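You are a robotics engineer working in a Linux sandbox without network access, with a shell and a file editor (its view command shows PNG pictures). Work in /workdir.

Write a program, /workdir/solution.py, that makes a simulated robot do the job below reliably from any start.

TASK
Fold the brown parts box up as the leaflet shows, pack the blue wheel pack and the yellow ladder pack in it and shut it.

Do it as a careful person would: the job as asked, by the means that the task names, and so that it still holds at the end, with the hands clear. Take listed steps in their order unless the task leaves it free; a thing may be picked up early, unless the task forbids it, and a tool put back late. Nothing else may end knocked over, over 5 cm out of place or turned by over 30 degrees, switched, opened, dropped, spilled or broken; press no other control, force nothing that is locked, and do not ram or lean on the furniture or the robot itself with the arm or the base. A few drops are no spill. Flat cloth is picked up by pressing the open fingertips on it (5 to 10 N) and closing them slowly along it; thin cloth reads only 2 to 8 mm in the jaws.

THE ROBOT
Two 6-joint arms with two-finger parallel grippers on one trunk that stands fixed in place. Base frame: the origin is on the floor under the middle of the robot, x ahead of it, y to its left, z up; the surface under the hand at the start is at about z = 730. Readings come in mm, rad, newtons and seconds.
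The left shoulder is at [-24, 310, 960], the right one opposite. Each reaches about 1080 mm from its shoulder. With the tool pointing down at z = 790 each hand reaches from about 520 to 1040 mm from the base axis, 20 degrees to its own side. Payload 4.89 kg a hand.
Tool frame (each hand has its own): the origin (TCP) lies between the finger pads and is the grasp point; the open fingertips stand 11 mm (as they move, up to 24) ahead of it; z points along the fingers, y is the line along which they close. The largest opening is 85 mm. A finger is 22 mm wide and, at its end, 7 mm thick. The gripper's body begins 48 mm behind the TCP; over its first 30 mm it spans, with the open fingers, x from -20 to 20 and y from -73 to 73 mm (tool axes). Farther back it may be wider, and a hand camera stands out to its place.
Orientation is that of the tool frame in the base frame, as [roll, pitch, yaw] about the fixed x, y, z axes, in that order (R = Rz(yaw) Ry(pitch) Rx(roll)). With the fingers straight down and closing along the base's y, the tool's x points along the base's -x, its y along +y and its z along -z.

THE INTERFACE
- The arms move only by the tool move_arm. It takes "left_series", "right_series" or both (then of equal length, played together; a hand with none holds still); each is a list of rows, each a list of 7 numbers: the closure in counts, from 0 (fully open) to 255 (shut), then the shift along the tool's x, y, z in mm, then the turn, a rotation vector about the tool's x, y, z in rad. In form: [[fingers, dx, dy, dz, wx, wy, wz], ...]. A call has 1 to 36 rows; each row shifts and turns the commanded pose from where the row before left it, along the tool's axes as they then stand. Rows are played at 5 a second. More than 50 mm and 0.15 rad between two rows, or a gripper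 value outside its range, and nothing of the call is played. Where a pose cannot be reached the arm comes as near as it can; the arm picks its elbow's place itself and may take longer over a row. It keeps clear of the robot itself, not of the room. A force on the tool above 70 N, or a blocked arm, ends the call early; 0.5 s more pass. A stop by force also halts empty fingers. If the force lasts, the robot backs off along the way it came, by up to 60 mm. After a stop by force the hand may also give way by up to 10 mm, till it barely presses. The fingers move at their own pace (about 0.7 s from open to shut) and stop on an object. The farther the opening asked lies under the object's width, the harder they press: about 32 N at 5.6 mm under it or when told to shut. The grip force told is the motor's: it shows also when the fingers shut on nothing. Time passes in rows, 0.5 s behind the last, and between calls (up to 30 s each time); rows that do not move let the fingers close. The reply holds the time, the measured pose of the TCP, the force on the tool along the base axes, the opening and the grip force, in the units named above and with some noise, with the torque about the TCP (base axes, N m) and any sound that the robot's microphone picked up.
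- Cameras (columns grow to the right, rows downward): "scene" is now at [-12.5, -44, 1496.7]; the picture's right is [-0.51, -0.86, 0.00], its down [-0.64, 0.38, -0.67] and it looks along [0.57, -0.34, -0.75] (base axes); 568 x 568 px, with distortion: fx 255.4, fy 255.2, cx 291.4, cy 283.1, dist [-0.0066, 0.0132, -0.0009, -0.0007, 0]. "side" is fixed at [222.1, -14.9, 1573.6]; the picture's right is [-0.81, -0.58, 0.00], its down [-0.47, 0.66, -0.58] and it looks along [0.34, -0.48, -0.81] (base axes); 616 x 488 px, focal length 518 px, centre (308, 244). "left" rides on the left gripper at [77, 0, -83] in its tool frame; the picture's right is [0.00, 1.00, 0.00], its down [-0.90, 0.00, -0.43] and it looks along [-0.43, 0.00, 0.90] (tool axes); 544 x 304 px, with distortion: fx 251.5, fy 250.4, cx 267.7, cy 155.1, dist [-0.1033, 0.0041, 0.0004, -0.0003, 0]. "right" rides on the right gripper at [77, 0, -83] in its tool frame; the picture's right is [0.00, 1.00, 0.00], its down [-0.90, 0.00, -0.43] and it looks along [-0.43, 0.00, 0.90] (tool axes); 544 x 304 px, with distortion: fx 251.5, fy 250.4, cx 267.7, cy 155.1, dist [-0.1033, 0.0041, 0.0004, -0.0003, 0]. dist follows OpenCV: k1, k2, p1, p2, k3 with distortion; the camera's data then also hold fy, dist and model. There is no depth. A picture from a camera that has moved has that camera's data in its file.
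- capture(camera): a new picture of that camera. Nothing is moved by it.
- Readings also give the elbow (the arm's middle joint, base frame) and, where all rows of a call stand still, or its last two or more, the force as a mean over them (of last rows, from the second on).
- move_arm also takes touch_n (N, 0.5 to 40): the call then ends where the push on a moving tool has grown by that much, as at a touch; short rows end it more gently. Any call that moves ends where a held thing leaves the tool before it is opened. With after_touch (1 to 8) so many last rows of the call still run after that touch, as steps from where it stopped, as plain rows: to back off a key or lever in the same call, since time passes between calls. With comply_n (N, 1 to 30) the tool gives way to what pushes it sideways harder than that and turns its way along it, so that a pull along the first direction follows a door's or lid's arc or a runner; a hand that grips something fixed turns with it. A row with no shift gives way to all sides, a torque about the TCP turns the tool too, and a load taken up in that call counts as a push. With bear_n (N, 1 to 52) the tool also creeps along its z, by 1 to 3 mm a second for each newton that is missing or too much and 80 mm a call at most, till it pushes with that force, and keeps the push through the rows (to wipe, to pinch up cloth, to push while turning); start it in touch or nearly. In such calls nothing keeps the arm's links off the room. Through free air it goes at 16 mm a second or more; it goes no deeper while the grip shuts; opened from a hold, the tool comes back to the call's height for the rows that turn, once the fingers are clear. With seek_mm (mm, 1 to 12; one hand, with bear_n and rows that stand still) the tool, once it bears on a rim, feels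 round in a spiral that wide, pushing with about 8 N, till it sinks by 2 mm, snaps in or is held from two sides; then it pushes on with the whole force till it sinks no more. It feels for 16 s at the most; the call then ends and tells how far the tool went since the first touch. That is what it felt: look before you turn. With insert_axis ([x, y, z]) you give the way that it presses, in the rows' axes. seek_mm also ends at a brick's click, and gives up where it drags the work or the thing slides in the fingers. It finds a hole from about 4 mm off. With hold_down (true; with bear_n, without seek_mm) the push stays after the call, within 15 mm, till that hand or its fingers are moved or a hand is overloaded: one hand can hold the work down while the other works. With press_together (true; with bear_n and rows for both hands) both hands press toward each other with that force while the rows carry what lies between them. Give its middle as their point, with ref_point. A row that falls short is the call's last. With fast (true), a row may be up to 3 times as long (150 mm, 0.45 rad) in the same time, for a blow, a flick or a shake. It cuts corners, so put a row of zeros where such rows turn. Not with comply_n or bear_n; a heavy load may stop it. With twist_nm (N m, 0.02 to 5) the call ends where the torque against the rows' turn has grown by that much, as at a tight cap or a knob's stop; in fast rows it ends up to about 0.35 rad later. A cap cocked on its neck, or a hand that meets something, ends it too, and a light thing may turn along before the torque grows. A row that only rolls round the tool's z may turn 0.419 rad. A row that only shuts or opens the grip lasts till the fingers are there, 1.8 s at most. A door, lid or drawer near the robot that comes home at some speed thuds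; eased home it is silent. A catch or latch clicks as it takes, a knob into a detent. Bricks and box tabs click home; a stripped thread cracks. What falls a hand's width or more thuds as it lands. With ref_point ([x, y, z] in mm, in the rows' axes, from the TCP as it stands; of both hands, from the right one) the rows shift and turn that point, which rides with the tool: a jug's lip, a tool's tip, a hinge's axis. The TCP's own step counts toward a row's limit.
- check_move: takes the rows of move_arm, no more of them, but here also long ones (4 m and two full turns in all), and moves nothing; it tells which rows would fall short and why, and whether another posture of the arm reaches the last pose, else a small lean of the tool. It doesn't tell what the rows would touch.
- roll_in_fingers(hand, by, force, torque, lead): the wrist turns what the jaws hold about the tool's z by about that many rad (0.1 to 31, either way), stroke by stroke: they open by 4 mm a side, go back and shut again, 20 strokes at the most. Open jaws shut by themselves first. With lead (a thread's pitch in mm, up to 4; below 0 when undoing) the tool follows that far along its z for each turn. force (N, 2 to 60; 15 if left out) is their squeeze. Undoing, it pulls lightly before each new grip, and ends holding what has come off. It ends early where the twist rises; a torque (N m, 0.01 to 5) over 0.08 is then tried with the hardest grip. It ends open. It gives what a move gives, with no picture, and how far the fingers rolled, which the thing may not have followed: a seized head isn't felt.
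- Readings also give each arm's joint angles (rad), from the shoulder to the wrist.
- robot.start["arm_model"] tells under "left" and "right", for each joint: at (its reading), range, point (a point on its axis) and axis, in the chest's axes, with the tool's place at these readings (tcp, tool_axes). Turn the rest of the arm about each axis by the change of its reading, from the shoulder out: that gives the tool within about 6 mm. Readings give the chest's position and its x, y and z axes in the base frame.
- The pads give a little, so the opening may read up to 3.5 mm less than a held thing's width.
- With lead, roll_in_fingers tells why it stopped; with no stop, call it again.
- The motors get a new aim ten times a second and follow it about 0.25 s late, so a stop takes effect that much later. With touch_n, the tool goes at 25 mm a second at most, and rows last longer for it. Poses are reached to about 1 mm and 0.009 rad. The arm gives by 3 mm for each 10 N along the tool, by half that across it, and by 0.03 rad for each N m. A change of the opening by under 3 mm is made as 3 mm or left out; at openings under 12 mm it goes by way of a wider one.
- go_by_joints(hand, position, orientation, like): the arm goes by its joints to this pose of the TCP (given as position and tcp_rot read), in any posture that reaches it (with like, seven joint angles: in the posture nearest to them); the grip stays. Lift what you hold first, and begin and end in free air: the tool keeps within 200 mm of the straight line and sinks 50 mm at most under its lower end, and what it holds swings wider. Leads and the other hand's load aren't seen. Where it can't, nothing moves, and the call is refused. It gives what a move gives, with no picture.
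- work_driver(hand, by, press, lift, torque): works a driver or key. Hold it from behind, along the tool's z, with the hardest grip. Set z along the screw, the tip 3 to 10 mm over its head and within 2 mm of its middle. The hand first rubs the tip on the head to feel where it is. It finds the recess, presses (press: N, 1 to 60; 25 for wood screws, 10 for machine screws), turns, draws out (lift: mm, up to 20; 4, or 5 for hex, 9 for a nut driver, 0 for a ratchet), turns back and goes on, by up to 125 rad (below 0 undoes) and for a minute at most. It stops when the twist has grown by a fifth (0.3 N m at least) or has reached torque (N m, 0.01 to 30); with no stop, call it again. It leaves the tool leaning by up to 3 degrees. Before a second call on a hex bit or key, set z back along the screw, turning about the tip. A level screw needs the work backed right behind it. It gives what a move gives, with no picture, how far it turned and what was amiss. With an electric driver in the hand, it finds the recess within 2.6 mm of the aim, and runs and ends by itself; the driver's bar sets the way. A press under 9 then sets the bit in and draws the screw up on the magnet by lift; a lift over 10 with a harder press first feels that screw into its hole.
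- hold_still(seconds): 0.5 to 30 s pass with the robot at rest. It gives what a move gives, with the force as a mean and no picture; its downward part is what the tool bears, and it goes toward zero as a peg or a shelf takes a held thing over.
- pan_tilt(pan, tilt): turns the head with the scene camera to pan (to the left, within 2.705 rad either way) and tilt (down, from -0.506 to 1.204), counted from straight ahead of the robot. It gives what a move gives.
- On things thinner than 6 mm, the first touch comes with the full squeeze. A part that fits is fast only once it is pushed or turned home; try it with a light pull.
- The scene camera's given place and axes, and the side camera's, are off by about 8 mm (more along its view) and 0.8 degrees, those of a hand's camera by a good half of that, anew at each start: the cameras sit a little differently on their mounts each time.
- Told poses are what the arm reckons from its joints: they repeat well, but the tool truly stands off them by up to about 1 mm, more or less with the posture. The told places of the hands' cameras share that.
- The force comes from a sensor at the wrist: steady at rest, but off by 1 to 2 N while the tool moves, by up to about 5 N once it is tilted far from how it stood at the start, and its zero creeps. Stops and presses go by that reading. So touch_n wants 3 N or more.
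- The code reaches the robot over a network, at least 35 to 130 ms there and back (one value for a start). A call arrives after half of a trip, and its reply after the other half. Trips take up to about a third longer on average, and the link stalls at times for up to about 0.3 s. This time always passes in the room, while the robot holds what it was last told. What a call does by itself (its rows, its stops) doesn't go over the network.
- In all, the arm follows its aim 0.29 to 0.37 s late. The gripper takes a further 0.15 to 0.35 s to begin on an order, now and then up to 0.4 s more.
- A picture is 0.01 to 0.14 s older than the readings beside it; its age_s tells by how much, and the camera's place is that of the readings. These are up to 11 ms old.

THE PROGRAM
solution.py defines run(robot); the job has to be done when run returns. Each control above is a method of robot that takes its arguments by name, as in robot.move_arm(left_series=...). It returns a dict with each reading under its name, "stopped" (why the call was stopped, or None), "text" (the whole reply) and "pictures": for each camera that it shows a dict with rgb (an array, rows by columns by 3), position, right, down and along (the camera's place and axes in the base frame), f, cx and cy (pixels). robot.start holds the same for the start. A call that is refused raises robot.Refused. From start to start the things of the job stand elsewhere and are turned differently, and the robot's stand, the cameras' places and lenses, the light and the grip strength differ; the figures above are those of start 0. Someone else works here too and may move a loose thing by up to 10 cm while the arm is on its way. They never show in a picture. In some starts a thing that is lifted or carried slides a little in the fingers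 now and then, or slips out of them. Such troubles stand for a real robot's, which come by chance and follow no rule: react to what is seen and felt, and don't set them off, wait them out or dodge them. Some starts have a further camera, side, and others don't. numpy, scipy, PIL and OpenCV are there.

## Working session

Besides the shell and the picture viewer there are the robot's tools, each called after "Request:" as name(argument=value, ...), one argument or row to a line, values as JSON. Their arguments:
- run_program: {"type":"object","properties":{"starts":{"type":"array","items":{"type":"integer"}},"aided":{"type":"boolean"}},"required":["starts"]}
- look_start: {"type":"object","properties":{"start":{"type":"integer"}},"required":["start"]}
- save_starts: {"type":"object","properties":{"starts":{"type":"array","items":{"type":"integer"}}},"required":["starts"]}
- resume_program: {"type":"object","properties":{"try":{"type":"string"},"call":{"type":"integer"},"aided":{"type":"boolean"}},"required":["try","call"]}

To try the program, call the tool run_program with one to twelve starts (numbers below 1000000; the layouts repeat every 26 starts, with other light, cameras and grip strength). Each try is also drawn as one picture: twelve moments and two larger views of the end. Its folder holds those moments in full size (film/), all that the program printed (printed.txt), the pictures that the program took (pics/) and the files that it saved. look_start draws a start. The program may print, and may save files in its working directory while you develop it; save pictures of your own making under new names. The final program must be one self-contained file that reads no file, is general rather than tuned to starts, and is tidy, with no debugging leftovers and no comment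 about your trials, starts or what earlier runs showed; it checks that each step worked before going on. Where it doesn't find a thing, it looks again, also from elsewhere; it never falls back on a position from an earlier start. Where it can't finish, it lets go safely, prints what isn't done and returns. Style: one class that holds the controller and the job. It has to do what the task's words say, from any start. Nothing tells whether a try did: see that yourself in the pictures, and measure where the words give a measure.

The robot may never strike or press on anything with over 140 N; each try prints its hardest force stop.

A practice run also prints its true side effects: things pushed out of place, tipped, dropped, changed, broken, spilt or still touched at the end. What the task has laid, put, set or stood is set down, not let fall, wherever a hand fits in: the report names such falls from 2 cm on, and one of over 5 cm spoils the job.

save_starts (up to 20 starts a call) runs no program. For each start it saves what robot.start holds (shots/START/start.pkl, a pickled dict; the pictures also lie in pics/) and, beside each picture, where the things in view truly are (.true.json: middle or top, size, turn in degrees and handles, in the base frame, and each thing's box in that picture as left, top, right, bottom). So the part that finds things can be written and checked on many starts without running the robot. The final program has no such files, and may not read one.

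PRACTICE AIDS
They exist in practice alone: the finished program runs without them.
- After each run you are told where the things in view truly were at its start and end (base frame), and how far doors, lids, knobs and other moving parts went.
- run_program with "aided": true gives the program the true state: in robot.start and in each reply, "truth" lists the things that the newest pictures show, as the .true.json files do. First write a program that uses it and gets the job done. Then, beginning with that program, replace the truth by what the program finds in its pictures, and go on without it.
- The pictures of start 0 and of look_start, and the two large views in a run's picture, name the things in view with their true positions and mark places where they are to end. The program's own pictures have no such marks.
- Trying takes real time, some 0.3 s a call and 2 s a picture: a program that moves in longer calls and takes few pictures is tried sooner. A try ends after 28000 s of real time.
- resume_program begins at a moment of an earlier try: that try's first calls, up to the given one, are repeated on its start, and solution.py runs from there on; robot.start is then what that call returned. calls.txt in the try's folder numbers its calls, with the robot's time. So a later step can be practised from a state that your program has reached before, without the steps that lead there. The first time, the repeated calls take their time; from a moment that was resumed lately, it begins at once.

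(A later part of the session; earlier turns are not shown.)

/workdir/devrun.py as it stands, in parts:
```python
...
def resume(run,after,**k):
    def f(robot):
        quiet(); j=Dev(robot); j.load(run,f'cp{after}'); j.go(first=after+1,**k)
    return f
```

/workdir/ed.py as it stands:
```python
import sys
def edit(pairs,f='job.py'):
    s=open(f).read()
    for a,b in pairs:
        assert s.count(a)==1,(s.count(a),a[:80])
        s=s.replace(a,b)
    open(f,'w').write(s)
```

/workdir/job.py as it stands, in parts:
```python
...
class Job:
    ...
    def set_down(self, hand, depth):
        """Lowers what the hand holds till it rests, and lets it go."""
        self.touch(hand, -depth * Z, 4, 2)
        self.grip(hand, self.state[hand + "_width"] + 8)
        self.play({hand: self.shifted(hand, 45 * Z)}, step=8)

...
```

```bash
cd /workdir && sed -n 330,760p job.py
```

```text
                    trial = {**thing, key: thing[key] + sign * size * steps[key]}
                    if (score := overlap(trial)) > best:
                        thing, best = trial, score
                        break
            if best == before:
                break
    edges = [points[abs(outside(points, h)) < 5] for (_, points), h in zip(clues, hulls(thing))]
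    result = least_squares(misfit, np.zeros(len(steps)), loss="cauchy", f_scale=0.7, xtol=1e-3, ftol=1e-4, max_nfev=20)
    thing, votes = moved(result.x), covered(moved(result.x))
    return {**thing, "seen": int((abs(result.fun[:-len(steps)]) < 1.5).sum()), "votes": votes.sum(),
            "clash": (votes == -1).sum() / (1 + len(votes))}


def from_above(view, colour, z):
    """Where a colour shows on a level plane, on GRID."""
    pixels = project(view, np.dstack([GRID, np.full(GRID.shape[:2], z)])).astype(np.float32)
    return cv2.remap(view[colour].astype(np.float32), pixels[..., 0], pixels[..., 1], cv2.INTER_LINEAR)


def cells(points):
    index = np.round((np.asarray(points)[..., :2] - GRID[0, 0]) / CELL).astype(int)
    return index[..., 1].clip(0, GRID.shape[0] - 1), index[..., 0].clip(0, GRID.shape[1] - 1)


def best_match(votes, shape, thing, turns):
    """Where on GRID, and how turned, a flat thing has most votes on it and fewest round it."""
    n, best = int(abs(np.vstack(shape({**thing, "x": 0, "y": 0, "yaw": 0}))[:, :2]).max() / CELL) + 8, (-np.inf, thing)
    votes = cv2.copyMakeBorder(votes.astype(np.float32), n, n, n, n, cv2.BORDER_CONSTANT)
    for yaw in turns:
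        solids = shape({**thing, "x": 0, "y": 0, "yaw": yaw})
        mask = drawn([cv2.convexHull((s[:, :2] / CELL + n).astype(np.float32))[:, 0] for s in solids], (2 * n + 1,) * 2)
        score = cv2.matchTemplate(votes, (2.0 * mask - grown(mask, 9)).astype(np.float32), cv2.TM_CCORR) / mask.sum()
        at = np.unravel_index(score.argmax(), score.shape)
        if score[at] > best[0]:
            best = score[at], {**thing, "x": GRID[at][0], "y": GRID[at][1], "yaw": yaw}
    return best


def clearance(mask):
    return CELL * cv2.distanceTransform(mask.astype(np.uint8), cv2.DIST_L2, 5)


BOX_STEPS = {"x": 2, "y": 2, "yaw": 1}
PACK_STEPS = {"x": 1.5, "y": 1.5, "z": 1.5, "yaw": 1.5, "pitch": 1.5}


class Job:
    """The controller of both arms, and the job."""

    def __init__(self, robot):
        self.robot = robot
        self.state = robot.start
        self.aim = {hand: (*self.measured(hand), 85.0) for hand in HANDS}
        self.pressing = set()
        self.mounts = {camera: np.zeros(6) for camera in (*HANDS, "scene")}
        self.box = {"x": 0.0, "y": 0.0, "z": TABLE_Z, "yaw": 0.0, **dict.fromkeys(PANELS, 0.0)}
        self.packs = {colour: None for colour in PACKS}
        self.packed = []
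        self.clicks = 0
        self.table = self.from_edge = self.from_things = self.work_place = None

    # ------------------------------------------------------------ moving

    def measured(self, hand):
        return (np.array(self.state[hand + "_position"], float),
                Rotation.from_euler("xyz", self.state[hand + "_tcp_rot"]).as_matrix())

    def play(self, paths, step=35.0, turn=0.12, rest=0, **options):
        """Takes each hand through its poses. False if a touch that was asked for ended the move."""
        paths = {hand: path if isinstance(path, list) else [path] for hand, path in paths.items()}
        track = {hand: [self.aim[hand]] for hand in paths}
        for i in range(max(map(len, paths.values()))):
            legs = {hand: (track[hand][-1], path[min(i, len(path) - 1)]) for hand, path in paths.items()}
            n = max(int(max(np.linalg.norm(b[0] - a[0]) / step, np.linalg.norm(spin(a[1], b[1])) / turn) - 1e-6) + 1
                    for a, b in legs.values())
            for hand, (a, b) in legs.items():
                track[hand] += [between(a, b, (k + 1) / n) for k in range(n)]
        track = {hand: poses[1:] + poses[-1:] * rest for hand, poses in track.items()}
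        while rows := min(36, *map(len, track.values())):
            series = {hand + "_series": [row(a, b) for a, b in zip([self.aim[hand]] + poses, poses[:rows])]
                      for hand, poses in track.items()}
            self.state = self.robot.move_arm(**series, **options)
            self.clicks += str(self.state.get("heard", "")).count("click")
            stopped = self.state["stopped"] or ""
            short = any("out of reach" in key for key in self.state)
            at = re.search(r"row (\d+)", stopped)
            done = int(np.clip(int(at.group(1)), 1, rows)) if at else rows
            for hand, poses in track.items():
                goal = poses[done - 1]
                self.aim[hand] = (*self.measured(hand), goal[2]) if stopped or short or "bear_n" in options else goal
                if short and np.linalg.norm(self.aim[hand][0] - goal[0]) > 12:
                    raise RuntimeError(f"the {hand} hand can't reach")
            if stopped and "held thing" not in stopped:
                if "touch_n" in options:
                    return False
                raise RuntimeError(stopped)
            if stopped and done < rows:
                return self.play({hand: poses[done:] for hand, poses in track.items()}, step, turn, **options)
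            track = {hand: poses[done:] for hand, poses in track.items()}
        return True

    def shifted(self, hand, shift):
        position, axes, opening = self.aim[hand]
        return position + shift, axes, opening

    def grip(self, hand, opening):
        self.play({hand: raised(self.aim[hand], 0, opening)}, rest=4)
        return self.state[hand + "_width"]

    def touch(self, hand, shift, newtons=3.0, step=1.5):
        """Moves by up to `shift`; True if something was met on the way."""
        start, along = self.aim[hand], unit(shift)
        if self.play({hand: self.shifted(hand, shift)}, step=step, touch_n=newtons):
            return False
        self.aim[hand] = start[0] + along * (along @ (self.measured(hand)[0] - start[0])), start[1], start[2]
        return True

    def press(self, hand, newtons):
        """Feels for what lies just below, presses on it, and keeps that up while the other hand works."""
        if not self.touch(hand, -20 * Z, 4, 2.5):
            raise RuntimeError("there is nothing to press on")
        self.pressing.add(hand)
        self.play({hand: self.aim[hand]}, rest=8, bear_n=newtons, hold_down=True,
                  insert_axis=[float(v) for v in self.aim[hand][1].T @ -Z])

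    def ease_off(self, hand):
        """Ends a press. The arm's aim lies under the hand until it is free."""
        if hand in self.pressing:
            self.pressing.discard(hand)
            self.play({hand: self.shifted(hand, 20 * Z)}, step=4, rest=2)
            self.aim[hand] = (*self.measured(hand), self.aim[hand][2])

    def travel(self, hand, goal, over=None):
        """Goes up, across at `over` above the table, and gently down. The wrist rolls the way that its range allows."""
        self.ease_off(hand)
        if np.linalg.norm(self.measured(hand)[0] - self.aim[hand][0]) > 1.5:
            self.aim[hand] = (*self.measured(hand), self.aim[hand][2])
        start = self.aim[hand]
        top = np.vstack(box_shape(self.box))[:, 2].max() + 45 if over is None else self.box["z"] + over
        a, b = (vec(*pose[0][:2], max(pose[0][2], top + 24)) for pose in (start, goal))
        b = first_in_reach(hand, [(b + back * heading(bearing(ARM_BASE[hand] - b)), *goal[1:]) for back in range(0, 41, 5)])[0]
        roll, goal_roll = wrist_roll(hand, start), wrist_roll(hand, goal)
        path = [(a, start[1], start[2])]
        n = int(1 + max(abs(goal_roll - roll) / 24, np.linalg.norm(goal[1][:, 2] - start[1][:, 2]) / 0.4))
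        for t in np.arange(1, n + 1) / n:
            position, along = a + t * (b - a), unit(start[1][:, 2] + t * (goal[1][:, 2] - start[1][:, 2]))
            camera = rot(along, roll + t * (goal_roll - roll)) @ -wrist(hand, position, along)[0]
            path.append((position, np.c_[camera, np.cross(along, camera), along], goal[2]))
        descent = min(45.0, b[2] - goal[0][2]) if b[2] - goal[0][2] > 8 else 0.0
        self.play({hand: path + [raised(goal, descent)]}, step=45, turn=0.145)
        if descent and not self.play({hand: goal}, step=5, touch_n=14):
            raise RuntimeError(f"something is in the {hand} hand's way")

    def set_down(self, hand, depth):
        """Lowers what the hand holds till it rests, and lets it go."""
        self.touch(hand, -depth * Z, 4, 2)
        self.grip(hand, self.state[hand + "_width"] + 8)
        self.play({hand: self.shifted(hand, 45 * Z)}, step=8)

    def let_go(self, hands=HANDS):
        """Sets down what the hands hold and draws them back, as far as they can go."""
        for hand in hands:
            with contextlib.suppress(RuntimeError, self.robot.Refused):
                self.ease_off(hand)
                width, asked = self.state[hand + "_width"], self.aim[hand][2]
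                if 20 < asked < width - 3:
                    self.set_down(hand, 150)
                elif asked == 0 and width > 1.5:
                    self.grip(hand, 25)
                self.play({hand: self.shifted(hand, -25 * self.aim[hand][1][:, 2])}, step=8)

    @contextlib.contextmanager
    def attempt(self, hands=HANDS):
        """Ends a move that goes wrong with the hands free, so that the caller can look and try again."""
        try:
            yield
        except RuntimeError as trouble:
            print("Interrupted:", trouble)
            self.let_go(hands)

    def stand_aside(self, hand):
        camera = bearing(ARM_BASE[hand] - vec(480, -480 * SIDE[hand], 0))
        self.travel(hand, tip_pose(vec(480, -480 * SIDE[hand], 1000), tool_axes(camera), self.aim[hand][2]))

    # ------------------------------------------------------------ poses at the box

    def world(self, point):
        return place_of(self.box) + rot(Z, self.box["yaw"]) @ np.asarray(point, float)

    def local(self, point):
        return rot(Z, -self.box["yaw"]) @ (point - place_of(self.box))

    def pose(self, point, camera, lean=0.0, toward=0.0, opening=0.0, at=(0.0, 0.0)):
        return box_pose(self.box, point, camera, lean, toward, opening, at)

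    def turned(self, pose, point, axis, angle):
        turn, centre = rot(rot(Z, self.box["yaw"]) @ axis, angle), self.world(point)
        return centre + turn @ (pose[0] - centre), turn @ pose[1], pose[2]

    def hold(self, hand, point, toward, newtons):
        """Pins the box down with one hand, leant out of the other's way."""
        self.travel(hand, self.pose(vec(*point) + 11 * Z, toward, 30, toward))
        self.press(hand, newtons)

    def stand_by(self, hand):
        """Goes to the hand's own side of the box, from where its camera sees all of it."""
        self.travel(hand, view_pose(self.world((0, 40, 0)), self.box["yaw"] + 90 - 90 * SIDE[hand], 25, 400))

    # ------------------------------------------------------------ seeing

    def view(self, camera):
        self.state = {**self.state, **self.robot.capture(camera=camera)}
        return remounted(read_picture(self.state["pictures"][camera]), self.mounts[camera])

    def peer(self, hand, point, distance):
        """A picture of a point from the arm's own side, leaning as much as the reach needs."""
        camera = bearing(ARM_BASE[hand] - point)
        self.travel(hand, first_in_reach(hand, [view_pose(point, camera, lean, distance, 85.0) for lean in range(0, 41, 10)]))
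        return self.view(hand)

    def nearer_hand(self, *points):
        return min(HANDS, key=lambda hand: max(abs(np.hypot(*(p - ARM_BASE[hand])[:2]) - 600) for p in points))

    def measure(self, views, *guesses):
        """Fits the box to the views, from each guess at some panels' angles. False if they don't bear it out."""
        box = max((fit(box_shape, {**self.box, **guess}, views, {**BOX_STEPS, **dict.fromkeys(guess, 4)}, list(guess))
                   for guess in guesses or [{}]), key=lambda found: found["votes"])
        if box["seen"] < 120 * len(views) or box["clash"] > 0.08:
            return False
        self.box = box
        return True

    def look(self, expected=None, hands=HANDS):
        """Measures the box anew, and the angles of the panels named, which may be other than expected."""
        guesses = [expected, {name: self.box[name] for name in expected}] if expected else []
        self.box.update(expected or {})
        for attempt in range(3):
            before = place_of(self.box)
            for hand in hands:
                self.stand_by(hand)
            if self.measure([self.view(hand) for hand in hands], *guesses):
                if np.linalg.norm(place_of(self.box) - before) < 25 or attempt == 2:
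                    return
            elif (box := fit(box_shape, self.box, [self.view("scene")], BOX_STEPS))["seen"] > 60:
                self.box = box
        raise RuntimeError("the box isn't to be seen as it should be")

    def find_blank(self, views):
        votes = sum(from_above(v, "card", TABLE_Z + CARD) - from_above(v, "table", TABLE_Z) for v in views)
        score, box = best_match(votes.clip(-1, 1), box_shape, self.box, range(0, 360, 6))
        if score > 0.75:
            self.box = box
        return score > 0.75

    def sight_pack(self, colour, views):
        pack = {"colour": colour, "z": self.box["z"] + 17, "pitch": 0.0}
        top = pack["z"] + PACKS[colour][2] / 2
        votes = sum(from_above(v, colour, top) - 0.3 * from_above(v, "table", top) for v in views)
        score, pack = best_match(votes.clip(0, 1) * grown(self.table, 9), pack_shape, pack, range(0, 180, 10))
        return pack if score > 0.2 else None

    def survey(self):
        """Finds the blank and the packs, and maps the table and what stands on it."""
        views = [read_picture(self.state["pictures"][camera]) for camera in self.mounts if camera in self.state["pictures"]]
        pan, tilt = self.state["head pan, tilt"]
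        for turn in (0.0, 0.5, -0.5, None):
            if self.find_blank(views):
                break
            if turn is None:
                raise RuntimeError("the blank isn't to be seen")
            for hand in HANDS:
                self.stand_aside(hand)
            self.robot.pan_tilt(pan=pan + turn, tilt=tilt)
            views = [self.view(camera) for camera in self.mounts]
        hand = self.nearer_hand(place_of(self.box))
        self.stand_aside(OTHER[hand])
        self.see_blank(hand)
        views += [self.view(camera) for camera in self.mounts]
        for view in views:
            box = fit(box_shape, self.box, [view], BOX_STEPS)
            if box["seen"] > 100 and np.linalg.norm(place_of(self.box) - place_of(box)) < 50:
                view["position"] = view["position"] + place_of(self.box) - place_of(box)
        green = largest(shrunk(sum(from_above(view, "table", TABLE_Z) for view in views) > 0.6, 3))
        blank = drawn([cv2.convexHull(((s[:, :2] - GRID[0, 0]) / CELL).astype(np.float32))[:, 0] for s in box_shape(self.box)],
                      green.shape)
        self.table = filled(green)
        things = shrunk(self.table & ~grown(green, 3) & ~grown(blank, 5), 5)
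        self.from_edge = clearance(self.table) - clearance(~self.table)
        self.from_things = clearance(~grown(things, 5))
        self.packs = {colour: self.sight_pack(colour, views) for colour in PACKS}
        self.work_place = self.choose_work_place()

    def see_blank(self, hand):
        for _ in range(3):
            view = self.peer(hand, self.world((0, 45, 0)), 430)
            box = fit(box_shape, self.box, [view], BOX_STEPS)
            if box["seen"] > 250 and box["clash"] < 0.04:
                self.box = box
                return
            self.find_blank([view, self.view("scene")])
        raise RuntimeError("the blank isn't to be seen")

    def calibrate(self):
        """Feels the table's height, and finds how the hands' cameras sit from views all round the flat blank."""
        shots, heights = [], []
        for hand in HANDS:
            self.stand_aside(OTHER[hand])
            self.travel(hand, self.pose((0, 0, 12), 270))
            if not self.touch(hand, -18 * Z):
                raise RuntimeError("the blank isn't under the fingers")
            heights.append(self.aim[hand][0][2] - tip_depth(0) - CARD)
            own = 90 - 90 * SIDE[hand]
            for camera, lean, distance, y in ((180 - own, 0, 330, 45), (270, 5, 400, 45), (own, 0, 230, 0), (own, 25, 400, 40)):
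                self.travel(hand, view_pose(self.world((0, y, 0)), self.box["yaw"] + camera, lean, distance))
                view = self.view(hand)
                solids = box_shape(fit(box_shape, self.box, [view], {**BOX_STEPS, "z": 2}))
                points = evidence(view, self.box, solids)[1]
                shots.append((hand, view, points[abs(outside(points, outlines(view, solids))) < 3]))
        self.box["z"] = np.mean(heights)
        spread = np.r_[20, 20, 5, [4, 4, 4, 0.5, 0.5, 0.5] * 2]

        def unpack(change):
            change = change * spread
            box = {**self.box, **{key: self.box[key] + c for key, c in zip(BOX_STEPS, change)}}
            return box, dict(zip(HANDS, change[3:].reshape(2, 6)))

        def misfit(change):
            box, mounts = unpack(change)
            solids = box_shape(box)
            return np.concatenate([outside(points, outlines(remounted(view, mounts[hand]), solids))
                                   for hand, view, points in shots] + [3 * change])

        result = least_squares(misfit, np.zeros(len(spread)), loss="soft_l1", f_scale=0.7, max_nfev=40)
        if (abs(result.fun) < 1.5).mean() < 0.8:
            raise RuntimeError("the views of the blank don't agree")
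        self.box, mounts = unpack(result.x)
        for hand in HANDS:
            self.mounts[hand] += mounts[hand]

    # ------------------------------------------------------------ laying the blank out

    def choose_work_place(self):
        """Where both hands reach all round the blank, with table under it, room behind it and no arm before it."""
        outline = prism(mirrored((82, -80), (135, -10), (125, 200), (60, 265)), 0)
        extremes = (("left", (-30, 261, 70), 180), ("left", (-25, 35, 90), 120, 30, 120),
                    ("right", (120, 175, 70), 270), ("right", (25, 35, 90), 60, 30, 60),
                    ("left", (-70, -115, 70), 270, 38, 270), ("right", (0, -100, 38), 270, 45, 270))

        def strain(x, y, turn):
            box = placed(x, y, turn)
            spots = cells(place_of(box) + outline @ rot(Z, box["yaw"]).T)
            wrist_before = place_of(box) + 320 * heading(box["yaw"] - 90)
            margins = [self.from_edge[spots].min(), self.from_things[spots].min() - 40,
                       160 - abs(wrist_before[1]),
                       *(spare_reach(hand, box_pose(box, *pose)) for hand, *pose in extremes)]
            return np.exp(-vec(*margins) / 20).sum() + (turn / 50) ** 2

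        def placed(x, y, turn):
            yaw = np.mean([bearing(vec(x, y, 0) - ARM_BASE[hand]) for hand in HANDS]) - 90 + turn
            return {"x": x, "y": y, "z": TABLE_Z, "yaw": yaw}

        def best(*ranges):
            return min(itertools.product(*ranges), key=lambda choice: strain(*choice))

        x, y, _ = best(range(480, 721, 30), range(-200, 281, 30), (-10, 0, 10))
        return placed(*best(range(x - 30, x + 31, 10), range(y - 30, y + 31, 10), range(-15, 16, 5)))

    def turning_place(self, middle, goal):
        """A spot near the goal where the blank, with this middle, can spin without brushing anything."""
        spots = goal + 15 * vec(*[(x - 12, y - 12, 0) for x, y in np.ndindex(25, 25)])
        cost = (10 * np.maximum(250 - self.from_things[cells(spots)], 0) + 10 * np.maximum(150 - self.from_edge[cells(spots)], 0)
                + np.linalg.norm(spots - goal, axis=1) + 0.3 * np.linalg.norm(spots - middle, axis=1))
        return spots[cost.argmin()]

    def drag(self, hand, shift, turn):
        """Slides the blank under the open fingertips. It turns only while it slides, so they also circle."""
        laps = np.ceil(abs(turn) / 50) if abs(turn) > 4 else 0
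        start, n = self.world((0, 40, CARD)) - 0.12 * shift, int(max(16 * laps, np.linalg.norm(shift) / 15)) + 1

        def at(t, up):
            camera = bearing(ARM_BASE[hand] - start - shift / 2) + turn * (t - 0.5)
            return tip_pose(start + t * shift + 25 * (heading(360 * laps * t) - X) + up * Z, tool_axes(camera), 85.0)

        self.travel(hand, at(0, 10))
        if not self.touch(hand, -16 * Z):
            raise RuntimeError("the blank isn't under the fingers")
        down = self.aim[hand][0][2] - at(0, 0)[0][2] - 5
        self.play({hand: at(0, down)}, step=2)
        self.play({hand: [at(t, down) for t in np.arange(1, n + 1) / n]}, rest=2)
        self.play({hand: self.shifted(hand, 14 * Z)}, step=4)

    def lay_out(self):
        """Brings the blank to the work place. It follows the fingers only in part, so each stroke is measured."""
        goal = place_of(self.work_place) + 40 * heading(self.work_place["yaw"] + 90)
        hand = self.nearer_hand(self.world((0, 40, 0)), goal)
        spin_at = self.turning_place(self.world((0, 40, 0)), goal)
        self.stand_aside(OTHER[hand])
        for _ in range(14):
            middle, turn = self.world((0, 40, 0)), wrap(self.work_place["yaw"] - self.box["yaw"])
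            shift = (goal if abs(turn) < 25 else spin_at) - middle
            if np.linalg.norm(shift) < 10 and abs(turn) < 4:
                return
            if abs(turn) >= 25 and np.linalg.norm(shift) > 45:
                turn = 0.0
            shift, turn = shift * min(1, 180 / (np.linalg.norm(shift) + 1e-6)), np.clip(turn, -130, 130)
            with self.attempt([hand]):
                self.drag(hand, shift / 0.8, turn / 0.45)
            middle, self.box["yaw"] = middle + shift, self.box["yaw"] + turn
            self.box["x"], self.box["y"], _ = middle - 40 * heading(self.box["yaw"] + 90)
            self.see_blank(hand)
        if np.linalg.norm(shift) > 30 or abs(turn) > 12:
            raise RuntimeError("the blank doesn't slide")

    # ------------------------------------------------------------ folding

    def until(self, done, action, expected, hands=HANDS, tries=3):
        """Does a step, and again while the pictures show that it hasn't worked."""
        for _ in range(tries):
            with self.attempt(hands):
                action()
            self.look(expected, hands)
            if done():
                return
        raise RuntimeError("it doesn't stay as it is folded")

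    def lift_edge(self, hand, panel, crease, out, length):
        """Feels for a flat panel's edge and pushes on it, along an arc, till the panel stands at 60 degrees.

        Gives the function that puts the finger at a distance from the crease and a height.
        """
        along, crease = heading(out), vec(*crease, 0)
```

```bash
cd /workdir && sed -n 760,1226p job.py
```

```text
        along, crease = heading(out), vec(*crease, 0)
        camera = 270 if out != 90 else 90 - 90 * SIDE[hand]
        face = (0, -7 * np.sign(heading(camera - 90) @ along))

        def finger(distance, height, lean=0.0):
            return self.pose(crease + distance * along + (height + 7 * np.sin(np.radians(lean))) * Z, camera, lean, out, at=face)

        self.travel(hand, finger(length + 8, 7), over=70)
        self.touch(hand, -11 * Z)
        met = self.touch(hand, rot(Z, self.box["yaw"]) @ along * -20, 9, 1)
        position, axes, _ = self.aim[hand]
        felt = self.local(position + axes @ vec(*face, tip_depth(0))) - crease
        if self.box[panel] < 8:
            if not met or abs(felt @ along - length) > 6:
                raise RuntimeError(f"the {panel}'s edge isn't where it was seen")
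            crease = crease + (felt @ along - length + 1) * along
        crease = crease + np.clip(felt[2], -2, 2) * Z

        def arc(angle, radius, lean=0.0):
            c, s, _ = heading(angle)
            return finger(radius * c + CARD / 2 * s, radius * s, lean)

        self.play({hand: [arc(angle, length - 7.5) for angle in range(0, 61, 5)]}, step=4)
        return finger, arc

    def fold_side(self, hand):
        """Card springs half way back, so the side is folded almost flat onto the floor."""
        k, side = SIDE[hand], f"{hand} side"

        def fold():
            self.hold(OTHER[hand], (-20 * k, 0, CARD), 90 + 90 * k, 40)
            _, arc = self.lift_edge(hand, side, (81.5 * k, 0), 90 - 90 * k, 43.5)
            self.play({hand: [arc(angle, 33) for angle in range(70, 141, 10)]}, step=6)
            self.play({hand: [self.pose((x * k, 0, z), 270) for x, z in ((57, 17), (55, 9), (55, 3))]}, step=2, rest=3)
            self.play({hand: [arc(angle, 33) for angle in range(140, 59, -20)]}, step=10)
            self.stand_by(hand)

        self.until(lambda: self.box[side] > 78, fold, {side: 90, f"{hand} front ear": -40, f"{hand} back ear": -40})

    def fold_ear(self, hand, end):
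        """Walks the shut fingers round the side's end, so that they sweep the ear in."""
        k, ear = SIDE[hand], f"{hand} {end} ear"
        e, sweep, rest = (1, 134, 87) if end == "back" else (-1, 122, 77)

        def peg(angle):
            return self.pose(vec(81.5 * k, 58.3 * e, 5) + 36 * heading(90 * e + k * e * angle), 270)

        def fold():
            if end == "front":
                self.hold(OTHER[hand], (-25 * k, 35, CARD), 90 + 30 * k, 35)
            else:
                self.hold(OTHER[hand], (-30 * k, -53, 53), 270 - 30 * k, 25)
            self.travel(hand, peg(-92))
            self.play({hand: [peg(angle) for angle in np.linspace(-84, sweep, 27)]}, step=6, rest=2)
            self.play({hand: [peg(angle) for angle in np.linspace(sweep - 12, 45, 7)]}, step=8)
            self.stand_by(hand)

        self.until(lambda: self.box[ear] > rest - 17, fold, {ear: rest, f"{hand} side": self.box[f"{hand} side"]})

    def crease_front(self):
        """Tips the box forward by a side wall: the table bends the front wall up enough to get a finger under it."""
        hand, k = "left", -1

        def pinch(tip, opening):
            pose = raised(self.pose((81.5 * k, -35, 11), 270), 0, opening)
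            return self.turned(self.turned(pose, (81.5 * k, -35, 25), X, -28), (0, -61.5, CARD / 2), X, tip)

        def fold():
            self.travel(hand, pinch(0, 30))
            if self.grip(hand, 0) < 1:
                raise RuntimeError("the side wall isn't between the fingers")
            self.play({hand: [pinch(tip, 0) for tip in np.linspace(0, 66, 13)]}, rest=2)
            self.play({hand: [pinch(tip, 0) for tip in np.linspace(66, 0, 11)]}, rest=2)
            self.grip(hand, 30)
            self.play({hand: self.shifted(hand, 50 * Z)})

        self.until(lambda: self.box["front wall"] > 13, fold, {"front wall": 20})

    def on_inner_wall(self, hand, angles, lean, radius, deeper=0.0):
        """The finger on the inner wall's outer face, for these angles of front wall, wall top and inner wall."""
        front, top, inner = 180 - np.cumsum(angles)
        point = (vec(0, -61.5, CARD / 2) + 43.1 * rising(front) + 6.8 * rising(top) + radius * rising(inner)
                 + (CARD / 2 - deeper) * rising(inner + 90))
        point = point + 7 * np.sign(inner - lean) * (rising(inner) - rising(lean))
        return self.pose(point, 90 - 90 * SIDE[hand], lean, 270)

    def fold_front(self):
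        """Raises the front wall, rolls it over the ears and presses the inner wall in against the other hand."""
        hand, backer = "right", "left"
        chain = {"front wall": 90, "wall top": 80, "inner wall": 100}

        def finger(front, top, inner, lean, radius=27, deeper=0):
            angles = np.maximum((front, top, inner), [self.box[name] for name in chain])
            return self.on_inner_wall(hand, angles, lean, radius, deeper)

        def backstop(y):
            return self.pose((0, y, 40), 270, 45, 270, at=(-9, 0))

        def fold():
            self.hold(backer, (-35, 35, CARD), 140, 35)
            self.travel(hand, self.pose((0, -175, 8), 0, 35, 270))
            self.play({hand: [self.pose((0, -140, 14), 0, 35, 270)] + [finger(a, 3, 3, 35) for a in range(40, 71, 10)]}, step=6)
            self.play({hand: [finger(*q) for q in ((85, 5, 5, 30), (92, 15, 12, 30), (92, 35, 12, 25), (92, 55, 12, 15),
                                                   (92, 70, 12, 10), (90, 85, 12, 0))]}, step=4, turn=0.06)
            self.ease_off(backer)
            self.travel(backer, self.pose((-150, -20, 100), 270, 22, 200), over=60)
            self.play({hand: finger(90, 85, 12, -20)}, step=3, turn=0.06)
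            self.travel(backer, self.pose((-70, -115, 70), 270, 38, 270), over=60)
            self.travel(backer, backstop(-90), over=40)
            self.play({backer: backstop(-62)}, step=4)
            self.play({hand: [finger(90, 70, 20, -25, 3), raised(finger(91, 90, 25, -25, 4), -6)]}, step=2, rest=3)
            self.play({hand: [finger(91, 88, 30, -25, 8), finger(91, 88, 30, -25, 36)]}, step=3)
            self.play({hand: [finger(*q, 36) for q in ((91, 88, 45, -25), (91, 89, 60, -28), (91, 86, 72, -30),
                                                       (91, 84, 85, -30), (91, 84, 95, -30))]}, step=3, turn=0.06, rest=2)
            for deeper in (3, 6, 9, 12):
                self.play({hand: finger(91, 84, 95, -30, 36, deeper), backer: backstop(-61 + deeper)}, step=2, rest=3)
            self.play({hand: finger(90, 90, 90, -30, deeper=-15), backer: backstop(-85)}, step=3)
            self.travel(backer, self.pose((-70, -115, 70), 270, 38, 270), over=40)
            self.play({hand: [self.pose((0, -12, 40), 0, -20, 270), self.pose((0, 0, 70), 0)]})

        self.until(lambda: abs(self.box["front wall"] - 90) < 12, fold, chain)
        self.box.update({**chain, **{f"{side} {panel}": 90 for side in HANDS for panel in ("side", "front ear")}})

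    def seat_tabs(self):
        """Presses on the wall top till the inner wall's two tabs have clicked into the floor."""
        for x, newtons in ((-10, 25), (-40, 35), (20, 35), (-10, 45)):
            if self.clicks < 2:
                self.hold("left", (x, -53, 53), 240, newtons)
        if self.clicks < 2:
            print("The tabs weren't heard to click, but the front wall stands.")

    def by_side_wall(self, hand, tip, opening):
        """The fingers round a side wall of the box, as it is tipped back onto its back wall."""
        pose = raised(self.pose((81.5 * SIDE[hand], 15, 12), 270, 40, 270), 0, opening)
        return self.turned(raised(pose, -min(1.5, tip / 10)), (0, 61.5, CARD / 2), X, -tip)

    def fold_back(self):
        """Pins the lid and tips the box back over it, which folds the back wall up. The lid stays pinned."""
        hand = "left"

        def fold():
            if "right" not in self.pressing:
                self.hold("right", (20, 150, CARD), 0, 35)
            tip = self.box["floor"]
            self.travel(hand, self.by_side_wall(hand, tip, 30))
            if self.grip(hand, 0) < 1:
                raise RuntimeError("the side wall isn't between the fingers")
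            self.play({hand: [self.by_side_wall(hand, a, 0) for a in np.linspace(tip, 97, 17)]}, rest=2)
            self.play({hand: [self.by_side_wall(hand, a, 0) for a in np.linspace(97, 40, 9)]}, rest=2)
            self.box["floor"] = 32
            self.grip(hand, 30)
            self.play({hand: self.shifted(hand, 90 * Z)})

        self.until(lambda: self.box["floor"] > 20, fold, {"floor": 32}, [hand])

    def fold_wing(self, hand):
        k, wing = SIDE[hand], f"{hand} wing"

        def fold():
            finger, arc = self.lift_edge(hand, wing, (77.5 * k, 175), 90 - 90 * k, 34.5)
            self.play({hand: [arc(angle, 25, (angle - 60) / 8) for angle in range(70, 141, 10)]}, step=6)
            self.play({hand: [finger(-17, 10, 10), finger(-17, 0, 10)]}, step=2, rest=3)
            self.play({hand: [arc(angle, 25, 10) for angle in range(140, 59, -20)]}, step=10)

        self.until(lambda: self.box[wing] > 48, fold, {wing: 88}, [hand])
        self.box[wing] = 90

    def fold_flap(self):
        """The flap is folded only part of the way: its spring against the front wall is what keeps the lid shut."""
        hand = "left"

        def fold():
            _, arc = self.lift_edge(hand, "flap", (-30, 217.6), 90, 35.4)
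            self.play({hand: [arc(angle, 26) for angle in np.linspace(70, 115, 6)]}, step=6, rest=2)
            self.play({hand: [arc(angle, 26) for angle in np.linspace(115, 40, 4)]}, step=10)

        self.until(lambda: self.box["flap"] > 35, fold, {"flap": 55}, [hand])

    def fold_lid_edges(self):
        self.fold_wing("left")
        self.fold_flap()
        self.hold("left", (-20, 150, CARD), 180, 40)
        self.stand_by("right")
        self.fold_wing("right")

    def stand_up(self):
        """Takes the tipped box by a side wall, lets the lid go and sets the box back on its floor."""
        hand, tip = "right", self.box["floor"]
        self.travel(hand, self.by_side_wall(hand, tip + 4, 30))
        self.grip(hand, 0)
        self.stand_by(OTHER[hand])
        self.play({hand: [self.by_side_wall(hand, a, 0) for a in np.linspace(tip + 4, 1, 10)]}, rest=2)
        self.grip(hand, 30)
        self.play({hand: self.shifted(hand, 70 * Z)})
        self.box["floor"] = 0.0
        self.look({"back wall": tip, "lid": 0})

    # ------------------------------------------------------------ packing

    def see_pack(self, pack, view):
        """The pack as one close picture shows it, or None. `lying` tells that it lies flat on the box's floor."""
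        pack = fit(pack_shape, pack, [view], PACK_STEPS)
        expected = len(border(drawn(outlines(view, pack_shape(pack)), view["lit"].shape), np.ones_like(view["lit"])))
        if pack["seen"] < max(80, 0.33 * expected) or pack["clash"] > 0.25:
            return None
        floor = self.box["z"] + CARD + PACKS[pack["colour"]][2] / 2
        if self.in_box(pack) and settled(pack)["pitch"] == 0 and abs(pack["z"] - floor) < 13:
            return fit(pack_shape, {**pack, "z": floor, "pitch": 0.0, "lying": True}, [view], BOX_STEPS)
        return {**pack, "lying": False}

    def spots_to_search(self, colour):
        """Where to look for a pack: where it last was, where the head sees it, then all over the table."""
        if self.packs[colour]:
            yield place_of(self.packs[colour]), 250
        for hand in HANDS:
            self.stand_by(hand)
        if pack := self.sight_pack(colour, [self.view(camera) for camera in self.mounts]):
            yield place_of(pack), 300
        spots = [vec(*spot, TABLE_Z) for spot in GRID[::45, ::45][(self.from_edge > 80)[::45, ::45]]]
        for spot in sorted(spots, key=lambda p: np.linalg.norm(p - place_of(self.box))):
            if min(np.hypot(*(spot - ARM_BASE[hand])[:2]) for hand in HANDS) < 1000:
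                yield spot, 480

    def take_turn(self, point):
        """The hand that is to work at a point; the other one makes room."""
        hand = "right" if self.local(point)[0] > -110 else "left"
        self.stand_aside(OTHER[hand])
        return hand

    def find_pack(self, colour):
        for spot, distance in self.spots_to_search(colour):
            for _ in range(3):
                view = self.peer(self.take_turn(spot), spot, distance)
                pack = self.sight_pack(colour, [view])
                if not pack:
                    break
                if np.linalg.norm((place_of(pack) - spot)[:2]) < 50 and distance <= 300 and (seen := self.see_pack(pack, view)):
                    self.packs[colour] = seen
                    return seen
                spot, distance = place_of(pack), 230 if distance == 300 else 300
        raise RuntimeError(f"the {colour} pack isn't to be seen")

    def grasp_pose(self, hand, pack):
        """Across the pack's width, leant along it no more than the reach needs; None if that is out of reach."""
        width, axes = PACKS[pack["colour"]][1], pack_axes(settled(pack))
        for lean in range(0, 36, 5):
            poses = [tip_pose(place_of(pack), axes @ tool_axes(camera, lean, camera), width) for camera in (0, 180)]
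            pose = min(poses, key=lambda p: (p[1][:, 0] @ (place_of(pack) - ARM_BASE[hand])))
            if all(reachable(hand, raised(pose, up)) for up in (0, 130)):
                return pose
        return None

    def pull_nearer(self, hand, pack):
        """Hooks the leant fingers behind the near end of a pack that lies too far off, and draws it in."""
        length, width, _ = PACKS[pack["colour"]]
        home = bearing(ARM_BASE[hand] - place_of(pack))
        end, way = (v * np.sign(v @ heading(home)) for v in (heading(pack["yaw"]), heading(pack["yaw"] + 90)))
        spot = place_of(pack) + (length / 2 - 18) * end - (width / 2 + 19) * way + 20 * Z
        hook = first_in_reach(hand, [tip_pose(spot, tool_axes(home, lean, home), at=(11, 0)) for lean in range(20, 49, 4)])
        self.travel(hand, (hook[0] + 30 * heading(home) + 10 * Z, *hook[1:]), over=60)
        self.play({hand: hook}, step=8)
        if self.touch(hand, -25 * Z, 4, 3):
            self.play({hand: self.shifted(hand, 3 * Z)})
        self.touch(hand, 55 * way, 15, 4)
        self.play({hand: [self.shifted(hand, -6 * way), self.shifted(hand, 30 * Z)]}, step=6)
        self.packs[pack["colour"]] = {**pack, **dict(zip("xyz", place_of(pack) + 30 * way))}

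    def pick_up(self, hand, pack, slack):
        """Checks from just above that the pack still lies there, feels how deep the fingers can go, and takes it."""
        (_, width, height), pose = PACKS[pack["colour"]], self.grasp_pose(hand, pack)
        opening = width + slack
        for up in (60, 120):
            self.travel(hand, raised(pose, up, 85.0))
            if seen := self.see_pack(pack, self.view(hand)):
                break
        if not seen or np.linalg.norm((place_of(seen) - place_of(pack))[:2]) > 12 or not (pose := self.grasp_pose(hand, seen)):
            return False
        self.play({hand: [raised(pose, 45, opening), raised(pose, 20, opening)]}, step=10, rest=2)
        if self.touch(hand, -(22 if settled(seen)["pitch"] else 46) * Z, 5, 3):
            corner = 11 * abs(pose[1][2, 0])
            felt = self.aim[hand][0][2] + tip_depth(opening) * pose[1][2, 2] - corner
            at_foot = felt < self.box["z"] + 13
            if not at_foot and felt > seen["z"] - corner + 4:
                return False
            if at_foot and not settled(seen)["pitch"]:
                seen["z"] = felt + height / 2
            up = max(2, 4.5 - corner) if at_foot else 0.5
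            self.play({hand: self.shifted(hand, (up + tip_depth(width) - tip_depth(opening)) * Z)})
        self.packs[pack["colour"]] = seen
        if abs(self.grip(hand, width - 7) - width) > 4.5:
            self.grip(hand, opening)
            return False
        self.play({hand: self.shifted(hand, 14 * Z)}, step=4)
        return True

    def put_in(self, hand, colour, y):
        """Carries the held pack low over the box's side, sees how it and the box now lie, and sets it down at y.

        False if it slipped out on the way.
        """
        _, width, height = PACKS[colour]
        own, pack = 90 - 90 * SIDE[hand], self.packs[colour]
        position, axes, opening = self.aim[hand]
        if pack_axes(pack)[:, 0] @ axes[:, 0] < 0:
            pack = {**pack, "yaw": pack["yaw"] + 180, "pitch": -pack["pitch"]}
        offset, held = axes.T @ (place_of(pack) + 14 * Z - position), axes.T @ pack_axes(settled(pack))

        def carrying(x, z):
            turned = rot(Z, self.box["yaw"] + own) @ held.T
            return self.world((x, y, z + height / 2)) - turned @ offset, turned, opening

        if not self.in_box(pack):
            beside = self.local(place_of(pack))[0] * SIDE[hand] > 180
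            self.travel(hand, carrying(220 * SIDE[hand], 40), over=40 if beside else None)
        for _ in range(3):
            self.travel(hand, carrying(0, 56), over=60)
            if self.state[hand + "_width"] < width - 5:
                return False
            before, view = self.world((0, y, 56 + height / 2)), self.view(hand)
            pack = {**pack, **dict(zip("xyz", before)), "yaw": self.box["yaw"] + own, "pitch": 0.0}
            pack, (position, axes, _) = self.see_pack(pack, view) or pack, self.aim[hand]
            offset, held = axes.T @ (place_of(pack) - position), axes.T @ pack_axes(settled(pack, 5))
            if not self.measure([view]):
                self.look(hands=[OTHER[hand]])
            if np.linalg.norm(self.world((0, y, 56 + height / 2)) - before) < 10:
                break
        self.play({hand: [carrying(0, 56), carrying(0, CARD + 10)]}, step=6, touch_n=8)
        kept = self.state[hand + "_width"] > width - 5
        self.set_down(hand, 18)
        self.packs[colour] = {**pack, "z": self.box["z"] + CARD + height / 2}
        return kept

    def in_box(self, pack):
        x, y, _ = self.local(place_of(pack))
        return abs(x) < 80 and abs(y) < 60

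    def push_forward(self, hand, pack, by):
        """Pushes a pack toward the front wall with both fingers' narrow sides, which also squares it."""
        _, width, height = PACKS[pack["colour"]]
        x, y, _ = self.local(place_of(pack))

        def behind(gap):
            return self.pose((x, y + width / 2 + gap + 4.4, CARD + height - 9.5), 270, 25, 270, 24, at=(11, 0))

        skew = abs(np.sin(np.radians(pack["yaw"] - self.box["yaw"])))
        self.travel(hand, raised(behind(4 + 20 * skew), 20))
        self.touch(hand, -20 * Z, 4, 3)
        self.play({hand: behind(-by)}, step=3, touch_n=8)
        self.play({hand: behind(4 - by)}, step=3)

    def stow(self, colour):
        """Lays one pack on the box's floor, behind any that is in already. One that has slipped is taken anew."""
        width, laid = PACKS[colour][1], False
        front = -39 + sum(PACKS[packed][1] + 1 for packed in self.packed)
        for tries, slack in enumerate((12, 8, 20) * 4):
            pack = self.find_pack(colour)
            hand = self.take_turn(place_of(pack))
            corners = np.array([self.local(corner) for corner in pack_shape(pack)[0]])
            lying = pack["lying"] and (laid or tries > 5) and abs(corners[:, 0]).max() < 70
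            skew = abs(wrap(2 * (pack["yaw"] - self.box["yaw"]))) / 2
            behind = self.local(place_of(pack))[1] - width / 2 - front
            if lying and skew < 15 and -5 < behind < 3.5:
                self.packed.append(colour)
                return
            with self.attempt():
                if lying and skew < 15 and behind > 0:
                    self.push_forward(hand, pack, behind)
                elif not self.grasp_pose(hand, pack):
                    self.pull_nearer(hand, pack)
                    continue
                elif self.pick_up(hand, pack, slack):
                    laid = self.put_in(hand, colour, max(-22, front + 10) + width / 2)
                else:
                    continue
            self.look()
        raise RuntimeError(f"the {colour} pack doesn't get into the box")

    def pack_both(self):
        def distance(colour):
            return np.linalg.norm(place_of(self.packs[colour]) - ARM_BASE["right"]) if self.packs[colour] else np.inf

        for colour in sorted(PACKS, key=distance):
            self.stow(colour)

    # ------------------------------------------------------------ shutting

    def shut_lid(self):
        """One hand pushes the lid over, while the other keeps the box from sliding and then steers the flap in."""
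        hand, guide = "left", "right"
        hinge = vec(0, 61.5, 44.9)

        def pusher(wall, lid, radius=86, clear=0):
            angle, top = wall + lid, vec(0, 61.5, CARD / 2) + 43.4 * rising(wall)
            if angle <= 90:
                point = top + 114 * rising(angle) + vec(0, 10 + clear, -np.interp(angle, (30, 90), (18, 28)))
            else:
                point = top + radius * rising(angle) + CARD / 2 * rising(angle - 90) + vec(0, 6, -1)
            return self.pose(point, 180)

        def straddle(lid, opening=57, lean=None, radius=50):
            point = hinge + radius * rising(90 + lid) + CARD / 2 * rising(lid)
            lean = np.degrees(np.arccos((63 - point[1]) / opening)) if lean is None else lean
            return self.pose(point + opening / 2 * rising(-lean), 180, lean, 90, opening)

        def backstop(y, z, lean=45):
            return self.pose((0, y, z), 270, lean, 270, at=(-11, 0))

        def on_flap(lid, flap, clear=0):
            point = hinge + 112.7 * rising(90 + lid) + 23 * rising(90 + lid + flap) + (CARD / 2 + clear) * rising(lid + flap)
            return backstop(point[1], max(point[2], 55), 28)

        def shut():
            self.travel(guide, self.pose((0, -61, 56), 270, 45, 270, at=(11, 0)))
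            self.press(guide, 25)
            self.travel(hand, pusher(30, 0, clear=25))
            self.play({hand: [pusher(*q) for q in ((30, 0), (45, 0), (60, 0), (75, 0), (90, 0), (90, 10), (90, 20), (90, 30),
                                                   (90, 40, 80), (90, 50, 65))]}, step=6)
            self.ease_off(guide)
            self.play({guide: [backstop(-69, 62), backstop(-69, 38), backstop(-63.5, 38)]}, step=5)
            self.play({hand: [pusher(90, 60, 55), pusher(90, 70, 50)]}, step=4, rest=1)
            self.play({hand: [straddle(70, opening, 10, 46) for opening in (0, 15, 25, 35, 45, 57)]}, step=3, rest=2)
            self.play({hand: [straddle(70, 57, 20, 46), straddle(70)]}, step=3, turn=0.06)
            self.play({guide: [backstop(-100, 38), backstop(-100, 85, 35), on_flap(70, 55, 12)]}, step=10)
            self.play({guide: [on_flap(70, flap) for flap in (55, 70, 85, 95, 105, 112)]}, step=3, rest=2)
            self.play({hand: [straddle(78), straddle(84)], guide: [on_flap(76, 110), on_flap(82, 100)]}, step=1.5, rest=2)
            self.play({guide: self.shifted(guide, rot(Z, self.box["yaw"]) @ vec(0, -35, 8))}, step=5)
            self.play({hand: [straddle(90), straddle(95)]}, step=2, rest=3)
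            self.play({hand: self.shifted(hand, rot(Z, self.box["yaw"]) @ vec(0, 3, 25))}, step=3)
            self.travel(guide, self.pose((90, -125, 100), 270, 30, 270), over=60)

        self.until(lambda: self.box["back wall"] + self.box["lid"] > 174, shut, {"back wall": 88, "lid": 93, "flap": 86})

    # ------------------------------------------------------------ the whole job

    def steps(self):
        return [("find the blank", self.survey),
                ("lay the blank within reach", self.lay_out),
                ("measure the blank", self.calibrate),
                ("fold the left side up", lambda: self.fold_side("left")),
                ("fold the right side up", lambda: self.fold_side("right")),
                ("fold the right front ear in", lambda: self.fold_ear("right", "front")),
                ("fold the left front ear in", lambda: self.fold_ear("left", "front")),
                ("crease the front wall", self.crease_front),
                ("roll the front wall over", self.fold_front),
                ("press the tabs home", self.seat_tabs),
                ("fold the right back ear in", lambda: self.fold_ear("right", "back")),
                ("fold the left back ear in", lambda: self.fold_ear("left", "back")),
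                ("fold the back wall up", self.fold_back),
                ("fold the lid's wings and flap", self.fold_lid_edges),
                ("stand the box up", self.stand_up),
                ("pack both packs", self.pack_both),
                ("shut the lid", self.shut_lid)]

    def run(self):
        steps = self.steps()
        for i, (name, step) in enumerate(steps):
            try:
                step()
            except (RuntimeError, self.robot.Refused) as trouble:
                print(f"Stopped, as {trouble}. Not done:", ", ".join(name for name, _ in steps[i:]))
                self.let_go()
                return
        print("The box is folded, packed and shut.")


def run(robot):
    Job(robot).run()
```

```bash
cd /workdir && python - <<'E'
from ed import edit
edit([("self.set_down(hand, 18)","self.set_down(hand, 24)")],'job.py')
E
cat > solution.py <<'E'
import sys; sys.path.insert(0,'/workdir')
from devrun import *
run=resume('061_start40',14)
E
cat summ.py; ls runs | tail -20
```

```text
import sys,glob,re
# summ.py RUN : digest of log.txt (only what is unusual)
for d in sorted(glob.glob(f'/workdir/runs/{sys.argv[1]}*')):
    try: L=open(d+'/log.txt').read().splitlines()
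    except FileNotFoundError: print(d,'no log'); continue
    print('##',d.split('/')[-1]); out=[]; worst=[0,0,0]; blanks=0; seen=set()
    for l in L:
        m=re.search(r'err\(([-\d.]+),([-\d.]+),([-\d.]+),([-\d.]+)\)',l)
        if ' look ' in l or ' calib ' in l or ' measure True' in l:
            e=[abs(float(m.group(i))) for i in (1,2,4)]; worst=[max(a,b) for a,b in zip(worst,e)]
            c=re.search(r'clash ([\d.]+)',l)
            if max(e)>3.5 or (c and float(c.group(1))>.03): print('  ',l[:150])
            if ' calib ' in l: out.append('cal'+m.group(0)[3:])
            out+=[a for a in l.split() if re.match(r'(FW|BW|LID)=',a) and '=-' not in a]
        elif ' blank ' in l: blanks+=1
        elif '==' in l: out.append(f'{l.split()[3]}:{l.split()[0]}')
        elif ' pack ' in l and ' ok ' in l:
            p=re.search(r'pitch (-?\d+) err\[\s*([-\d.]+)\s+([-\d.]+)\s+([-\d.]+)\s*\]',l); out.append(l.split()[3][0]+(f'({p.group(1)},{float(p.group(4)):.0f})' if p and (abs(int(p.group(1)))>6 or abs(float(p.group(4)))>8) else ''))
            if p and max(abs(float(p.group(2))),abs(float(p.group(3))))>5.5: print('  ',l[:150])
        elif 'click' in l or 'work place' in l: out.append('click' if 'click' in l else l.split(' ',4)[4])
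        elif 'drag' in l and 'held thing' in l: pass
        elif re.match(r'[A-Z]+=',l): out.append('END '+' '.join(a for a in l.split() if re.match('(FW|BW|LID|FL)=',a)))
        else:
            k=re.sub(r'[\d.]+','',l)[:60]
            if k not in seen or 'MOVED' in l: print('  ',l[:190])
            seen.add(k)
    print('  blanks',blanks,'worst',worst,*out)
054_start43
055_start43
056_start43
057_start34
058_start26
058_start31
058_start32
058_start36
058_start37
058_start44
059_start44
060_start44
061_start38
061_start40
061_start41
061_start42
061_start46
061_start70
062_start41
063_start41
```

Request:
resume_program(
  try="061_start40",
  call=244,
  aided=true,
)

```text
start 40: the program ran to its end; ended at 869 s after 130 calls; force stops 0; side effects: none; picture: runs/064_start40/film.png
truly, at the start (base frame, mm): brown parts box middle [718.0, 73.0, 731.0], turned -114.0 degrees; blue wheel pack middle [993.0, -233.0, 747.0], turned -82.0 degrees; brown parts box inside top [720.0, 72.0, 733.0], turned -114.0 degrees; yellow ladder pack middle [904.0, -245.0, 747.0], turned -82.0 degrees; brown parts box left front ear middle [683.0, 202.0, 731.0], turned to -0.0 degrees (shut 90.0, open 0.0); brown parts box left side middle [760.0, 167.0, 731.0], turned to 0.0 degrees (shut 90.0, open 0.0); brown parts box inner wall middle [597.0, 127.0, 731.0], turned to 0.0 degrees (shut 90.0, open 0.0); brown parts box wall top middle [620.0, 117.0, 731.0], turned to -0.0 degrees (shut 90.0, open 0.0); brown parts box front wall middle [642.0, 107.0, 731.0], turned to -0.0 degrees (shut 90.0, open 0.0); brown parts box left back ear middle [836.0, 133.0, 731.0], turned to 0.0 degrees (shut 90.0, open 0.0); parts box leaflet middle [998.0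, 304.0, 863.0], turned -42.0 degrees; brown parts box right side middle [676.0, -21.0, 731.0], turned to 0.0 degrees (shut 90.0, open 0.0); brown parts box right back ear middle [751.0, -55.0, 731.0], turned to 0.0 degrees (shut 90.0, open 0.0); brown parts box right front ear middle [598.0, 14.0, 731.0], turned to -0.0 degrees (shut 90.0, open 0.0); brown parts box back wall middle [794.0, 39.0, 731.0], turned to -0.0 degrees (shut 90.0, open 0.0); brown parts box right lid wing middle [830.0, -79.0, 731.0], turned to 0.0 degrees (shut 90.0, open 0.0)
truly, at the end (base frame, mm): brown parts box middle [602.0, 94.0, 731.0], turned -80.0 degrees; blue wheel pack middle [621.0, 97.0, 741.0], turned -78.0 degrees; brown parts box inside top [603.0, 94.0, 733.0], turned -80.0 degrees; yellow ladder pack middle [574.0, 87.0, 741.0], turned -80.0 degrees; brown parts box right lid wing middle [619.0, 19.0, 759.0], turned to 89.7 degrees (shut 90.0, open 0.0); brown parts box left lid wing middle [593.0, 171.0, 759.0], turned to 89.8 degrees (shut 90.0, open 0.0); brown parts box right side middle [615.0, 14.0, 753.0], turned to 90.0 degrees (shut 90.0, open 0.0); brown parts box left side middle [588.0, 175.0, 753.0], turned to 89.1 degrees (shut 90.0, open 0.0); brown parts box right back ear middle [669.0, 48.0, 753.0], turned to 89.3 degrees (shut 90.0, open 0.0); brown parts box left back ear middle [650.0, 161.0, 753.0], turned to 89.3 degrees (shut 90.0, open 0.0); brown parts box lid middle [609.0, 95.0, 775.0], turned to 92.6 degrees (shut 90.0, open 0.0); brown parts box right front ear middle [553.0, 31.0, 753.0], turned to 89.5 degrees (shut 90.0, open 0.0); brown parts box left front ear middle [535.0, 138.0, 753.0], turned to 89.5 degrees (shut 90.0, open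 0.0); brown parts box wall top middle [544.0, 84.0, 775.0], turned to 81.4 degrees (shut 90.0, open 0.0); brown parts box back wall middle [664.0, 105.0, 753.0], turned to 87.0 degrees (shut 90.0, open 0.0); brown parts box lid flap middle [552.0, 86.0, 758.0], turned to 86.8 degrees (shut 90.0, open 0.0)
truly, parts that move: brown parts box left front ear turns from 90 (shut) to 0 (open) degrees: -0 at the start, -77.6 to 145 on the way, 89.5 at the end; brown parts box left side turns from 90 (shut) to 0 (open) degrees: 0 at the start, 0 to 160.6 on the way, 89.1 at the end; brown parts box inner wall turns from 90 (shut) to 0 (open) degrees: 0 at the start, 0 to 110.7 on the way, 97.5 at the end; brown parts box wall top turns from 90 (shut) to 0 (open) degrees: -0 at the start, -0 to 97.5 on the way, 81.4 at the end; brown parts box front wall turns from 90 (shut) to 0 (open) degrees: -0 at the start, -0 to 90.7 on the way, 89.4 at the end; brown parts box left back ear turns from 90 (shut) to 0 (open) degrees: 0 at the start, -77.5 to 162.3 on the way, 89.3 at the end; brown parts box right side turns from 90 (shut) to 0 (open) degrees: 0 at the start, 0 to 160.8 on the way, 90 at the end; brown parts box right back ear turns from 90 (shut) to 0 (open) degrees: 0 at the start, -78.2 to 157.2 on the way, 89.3 at the end
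```

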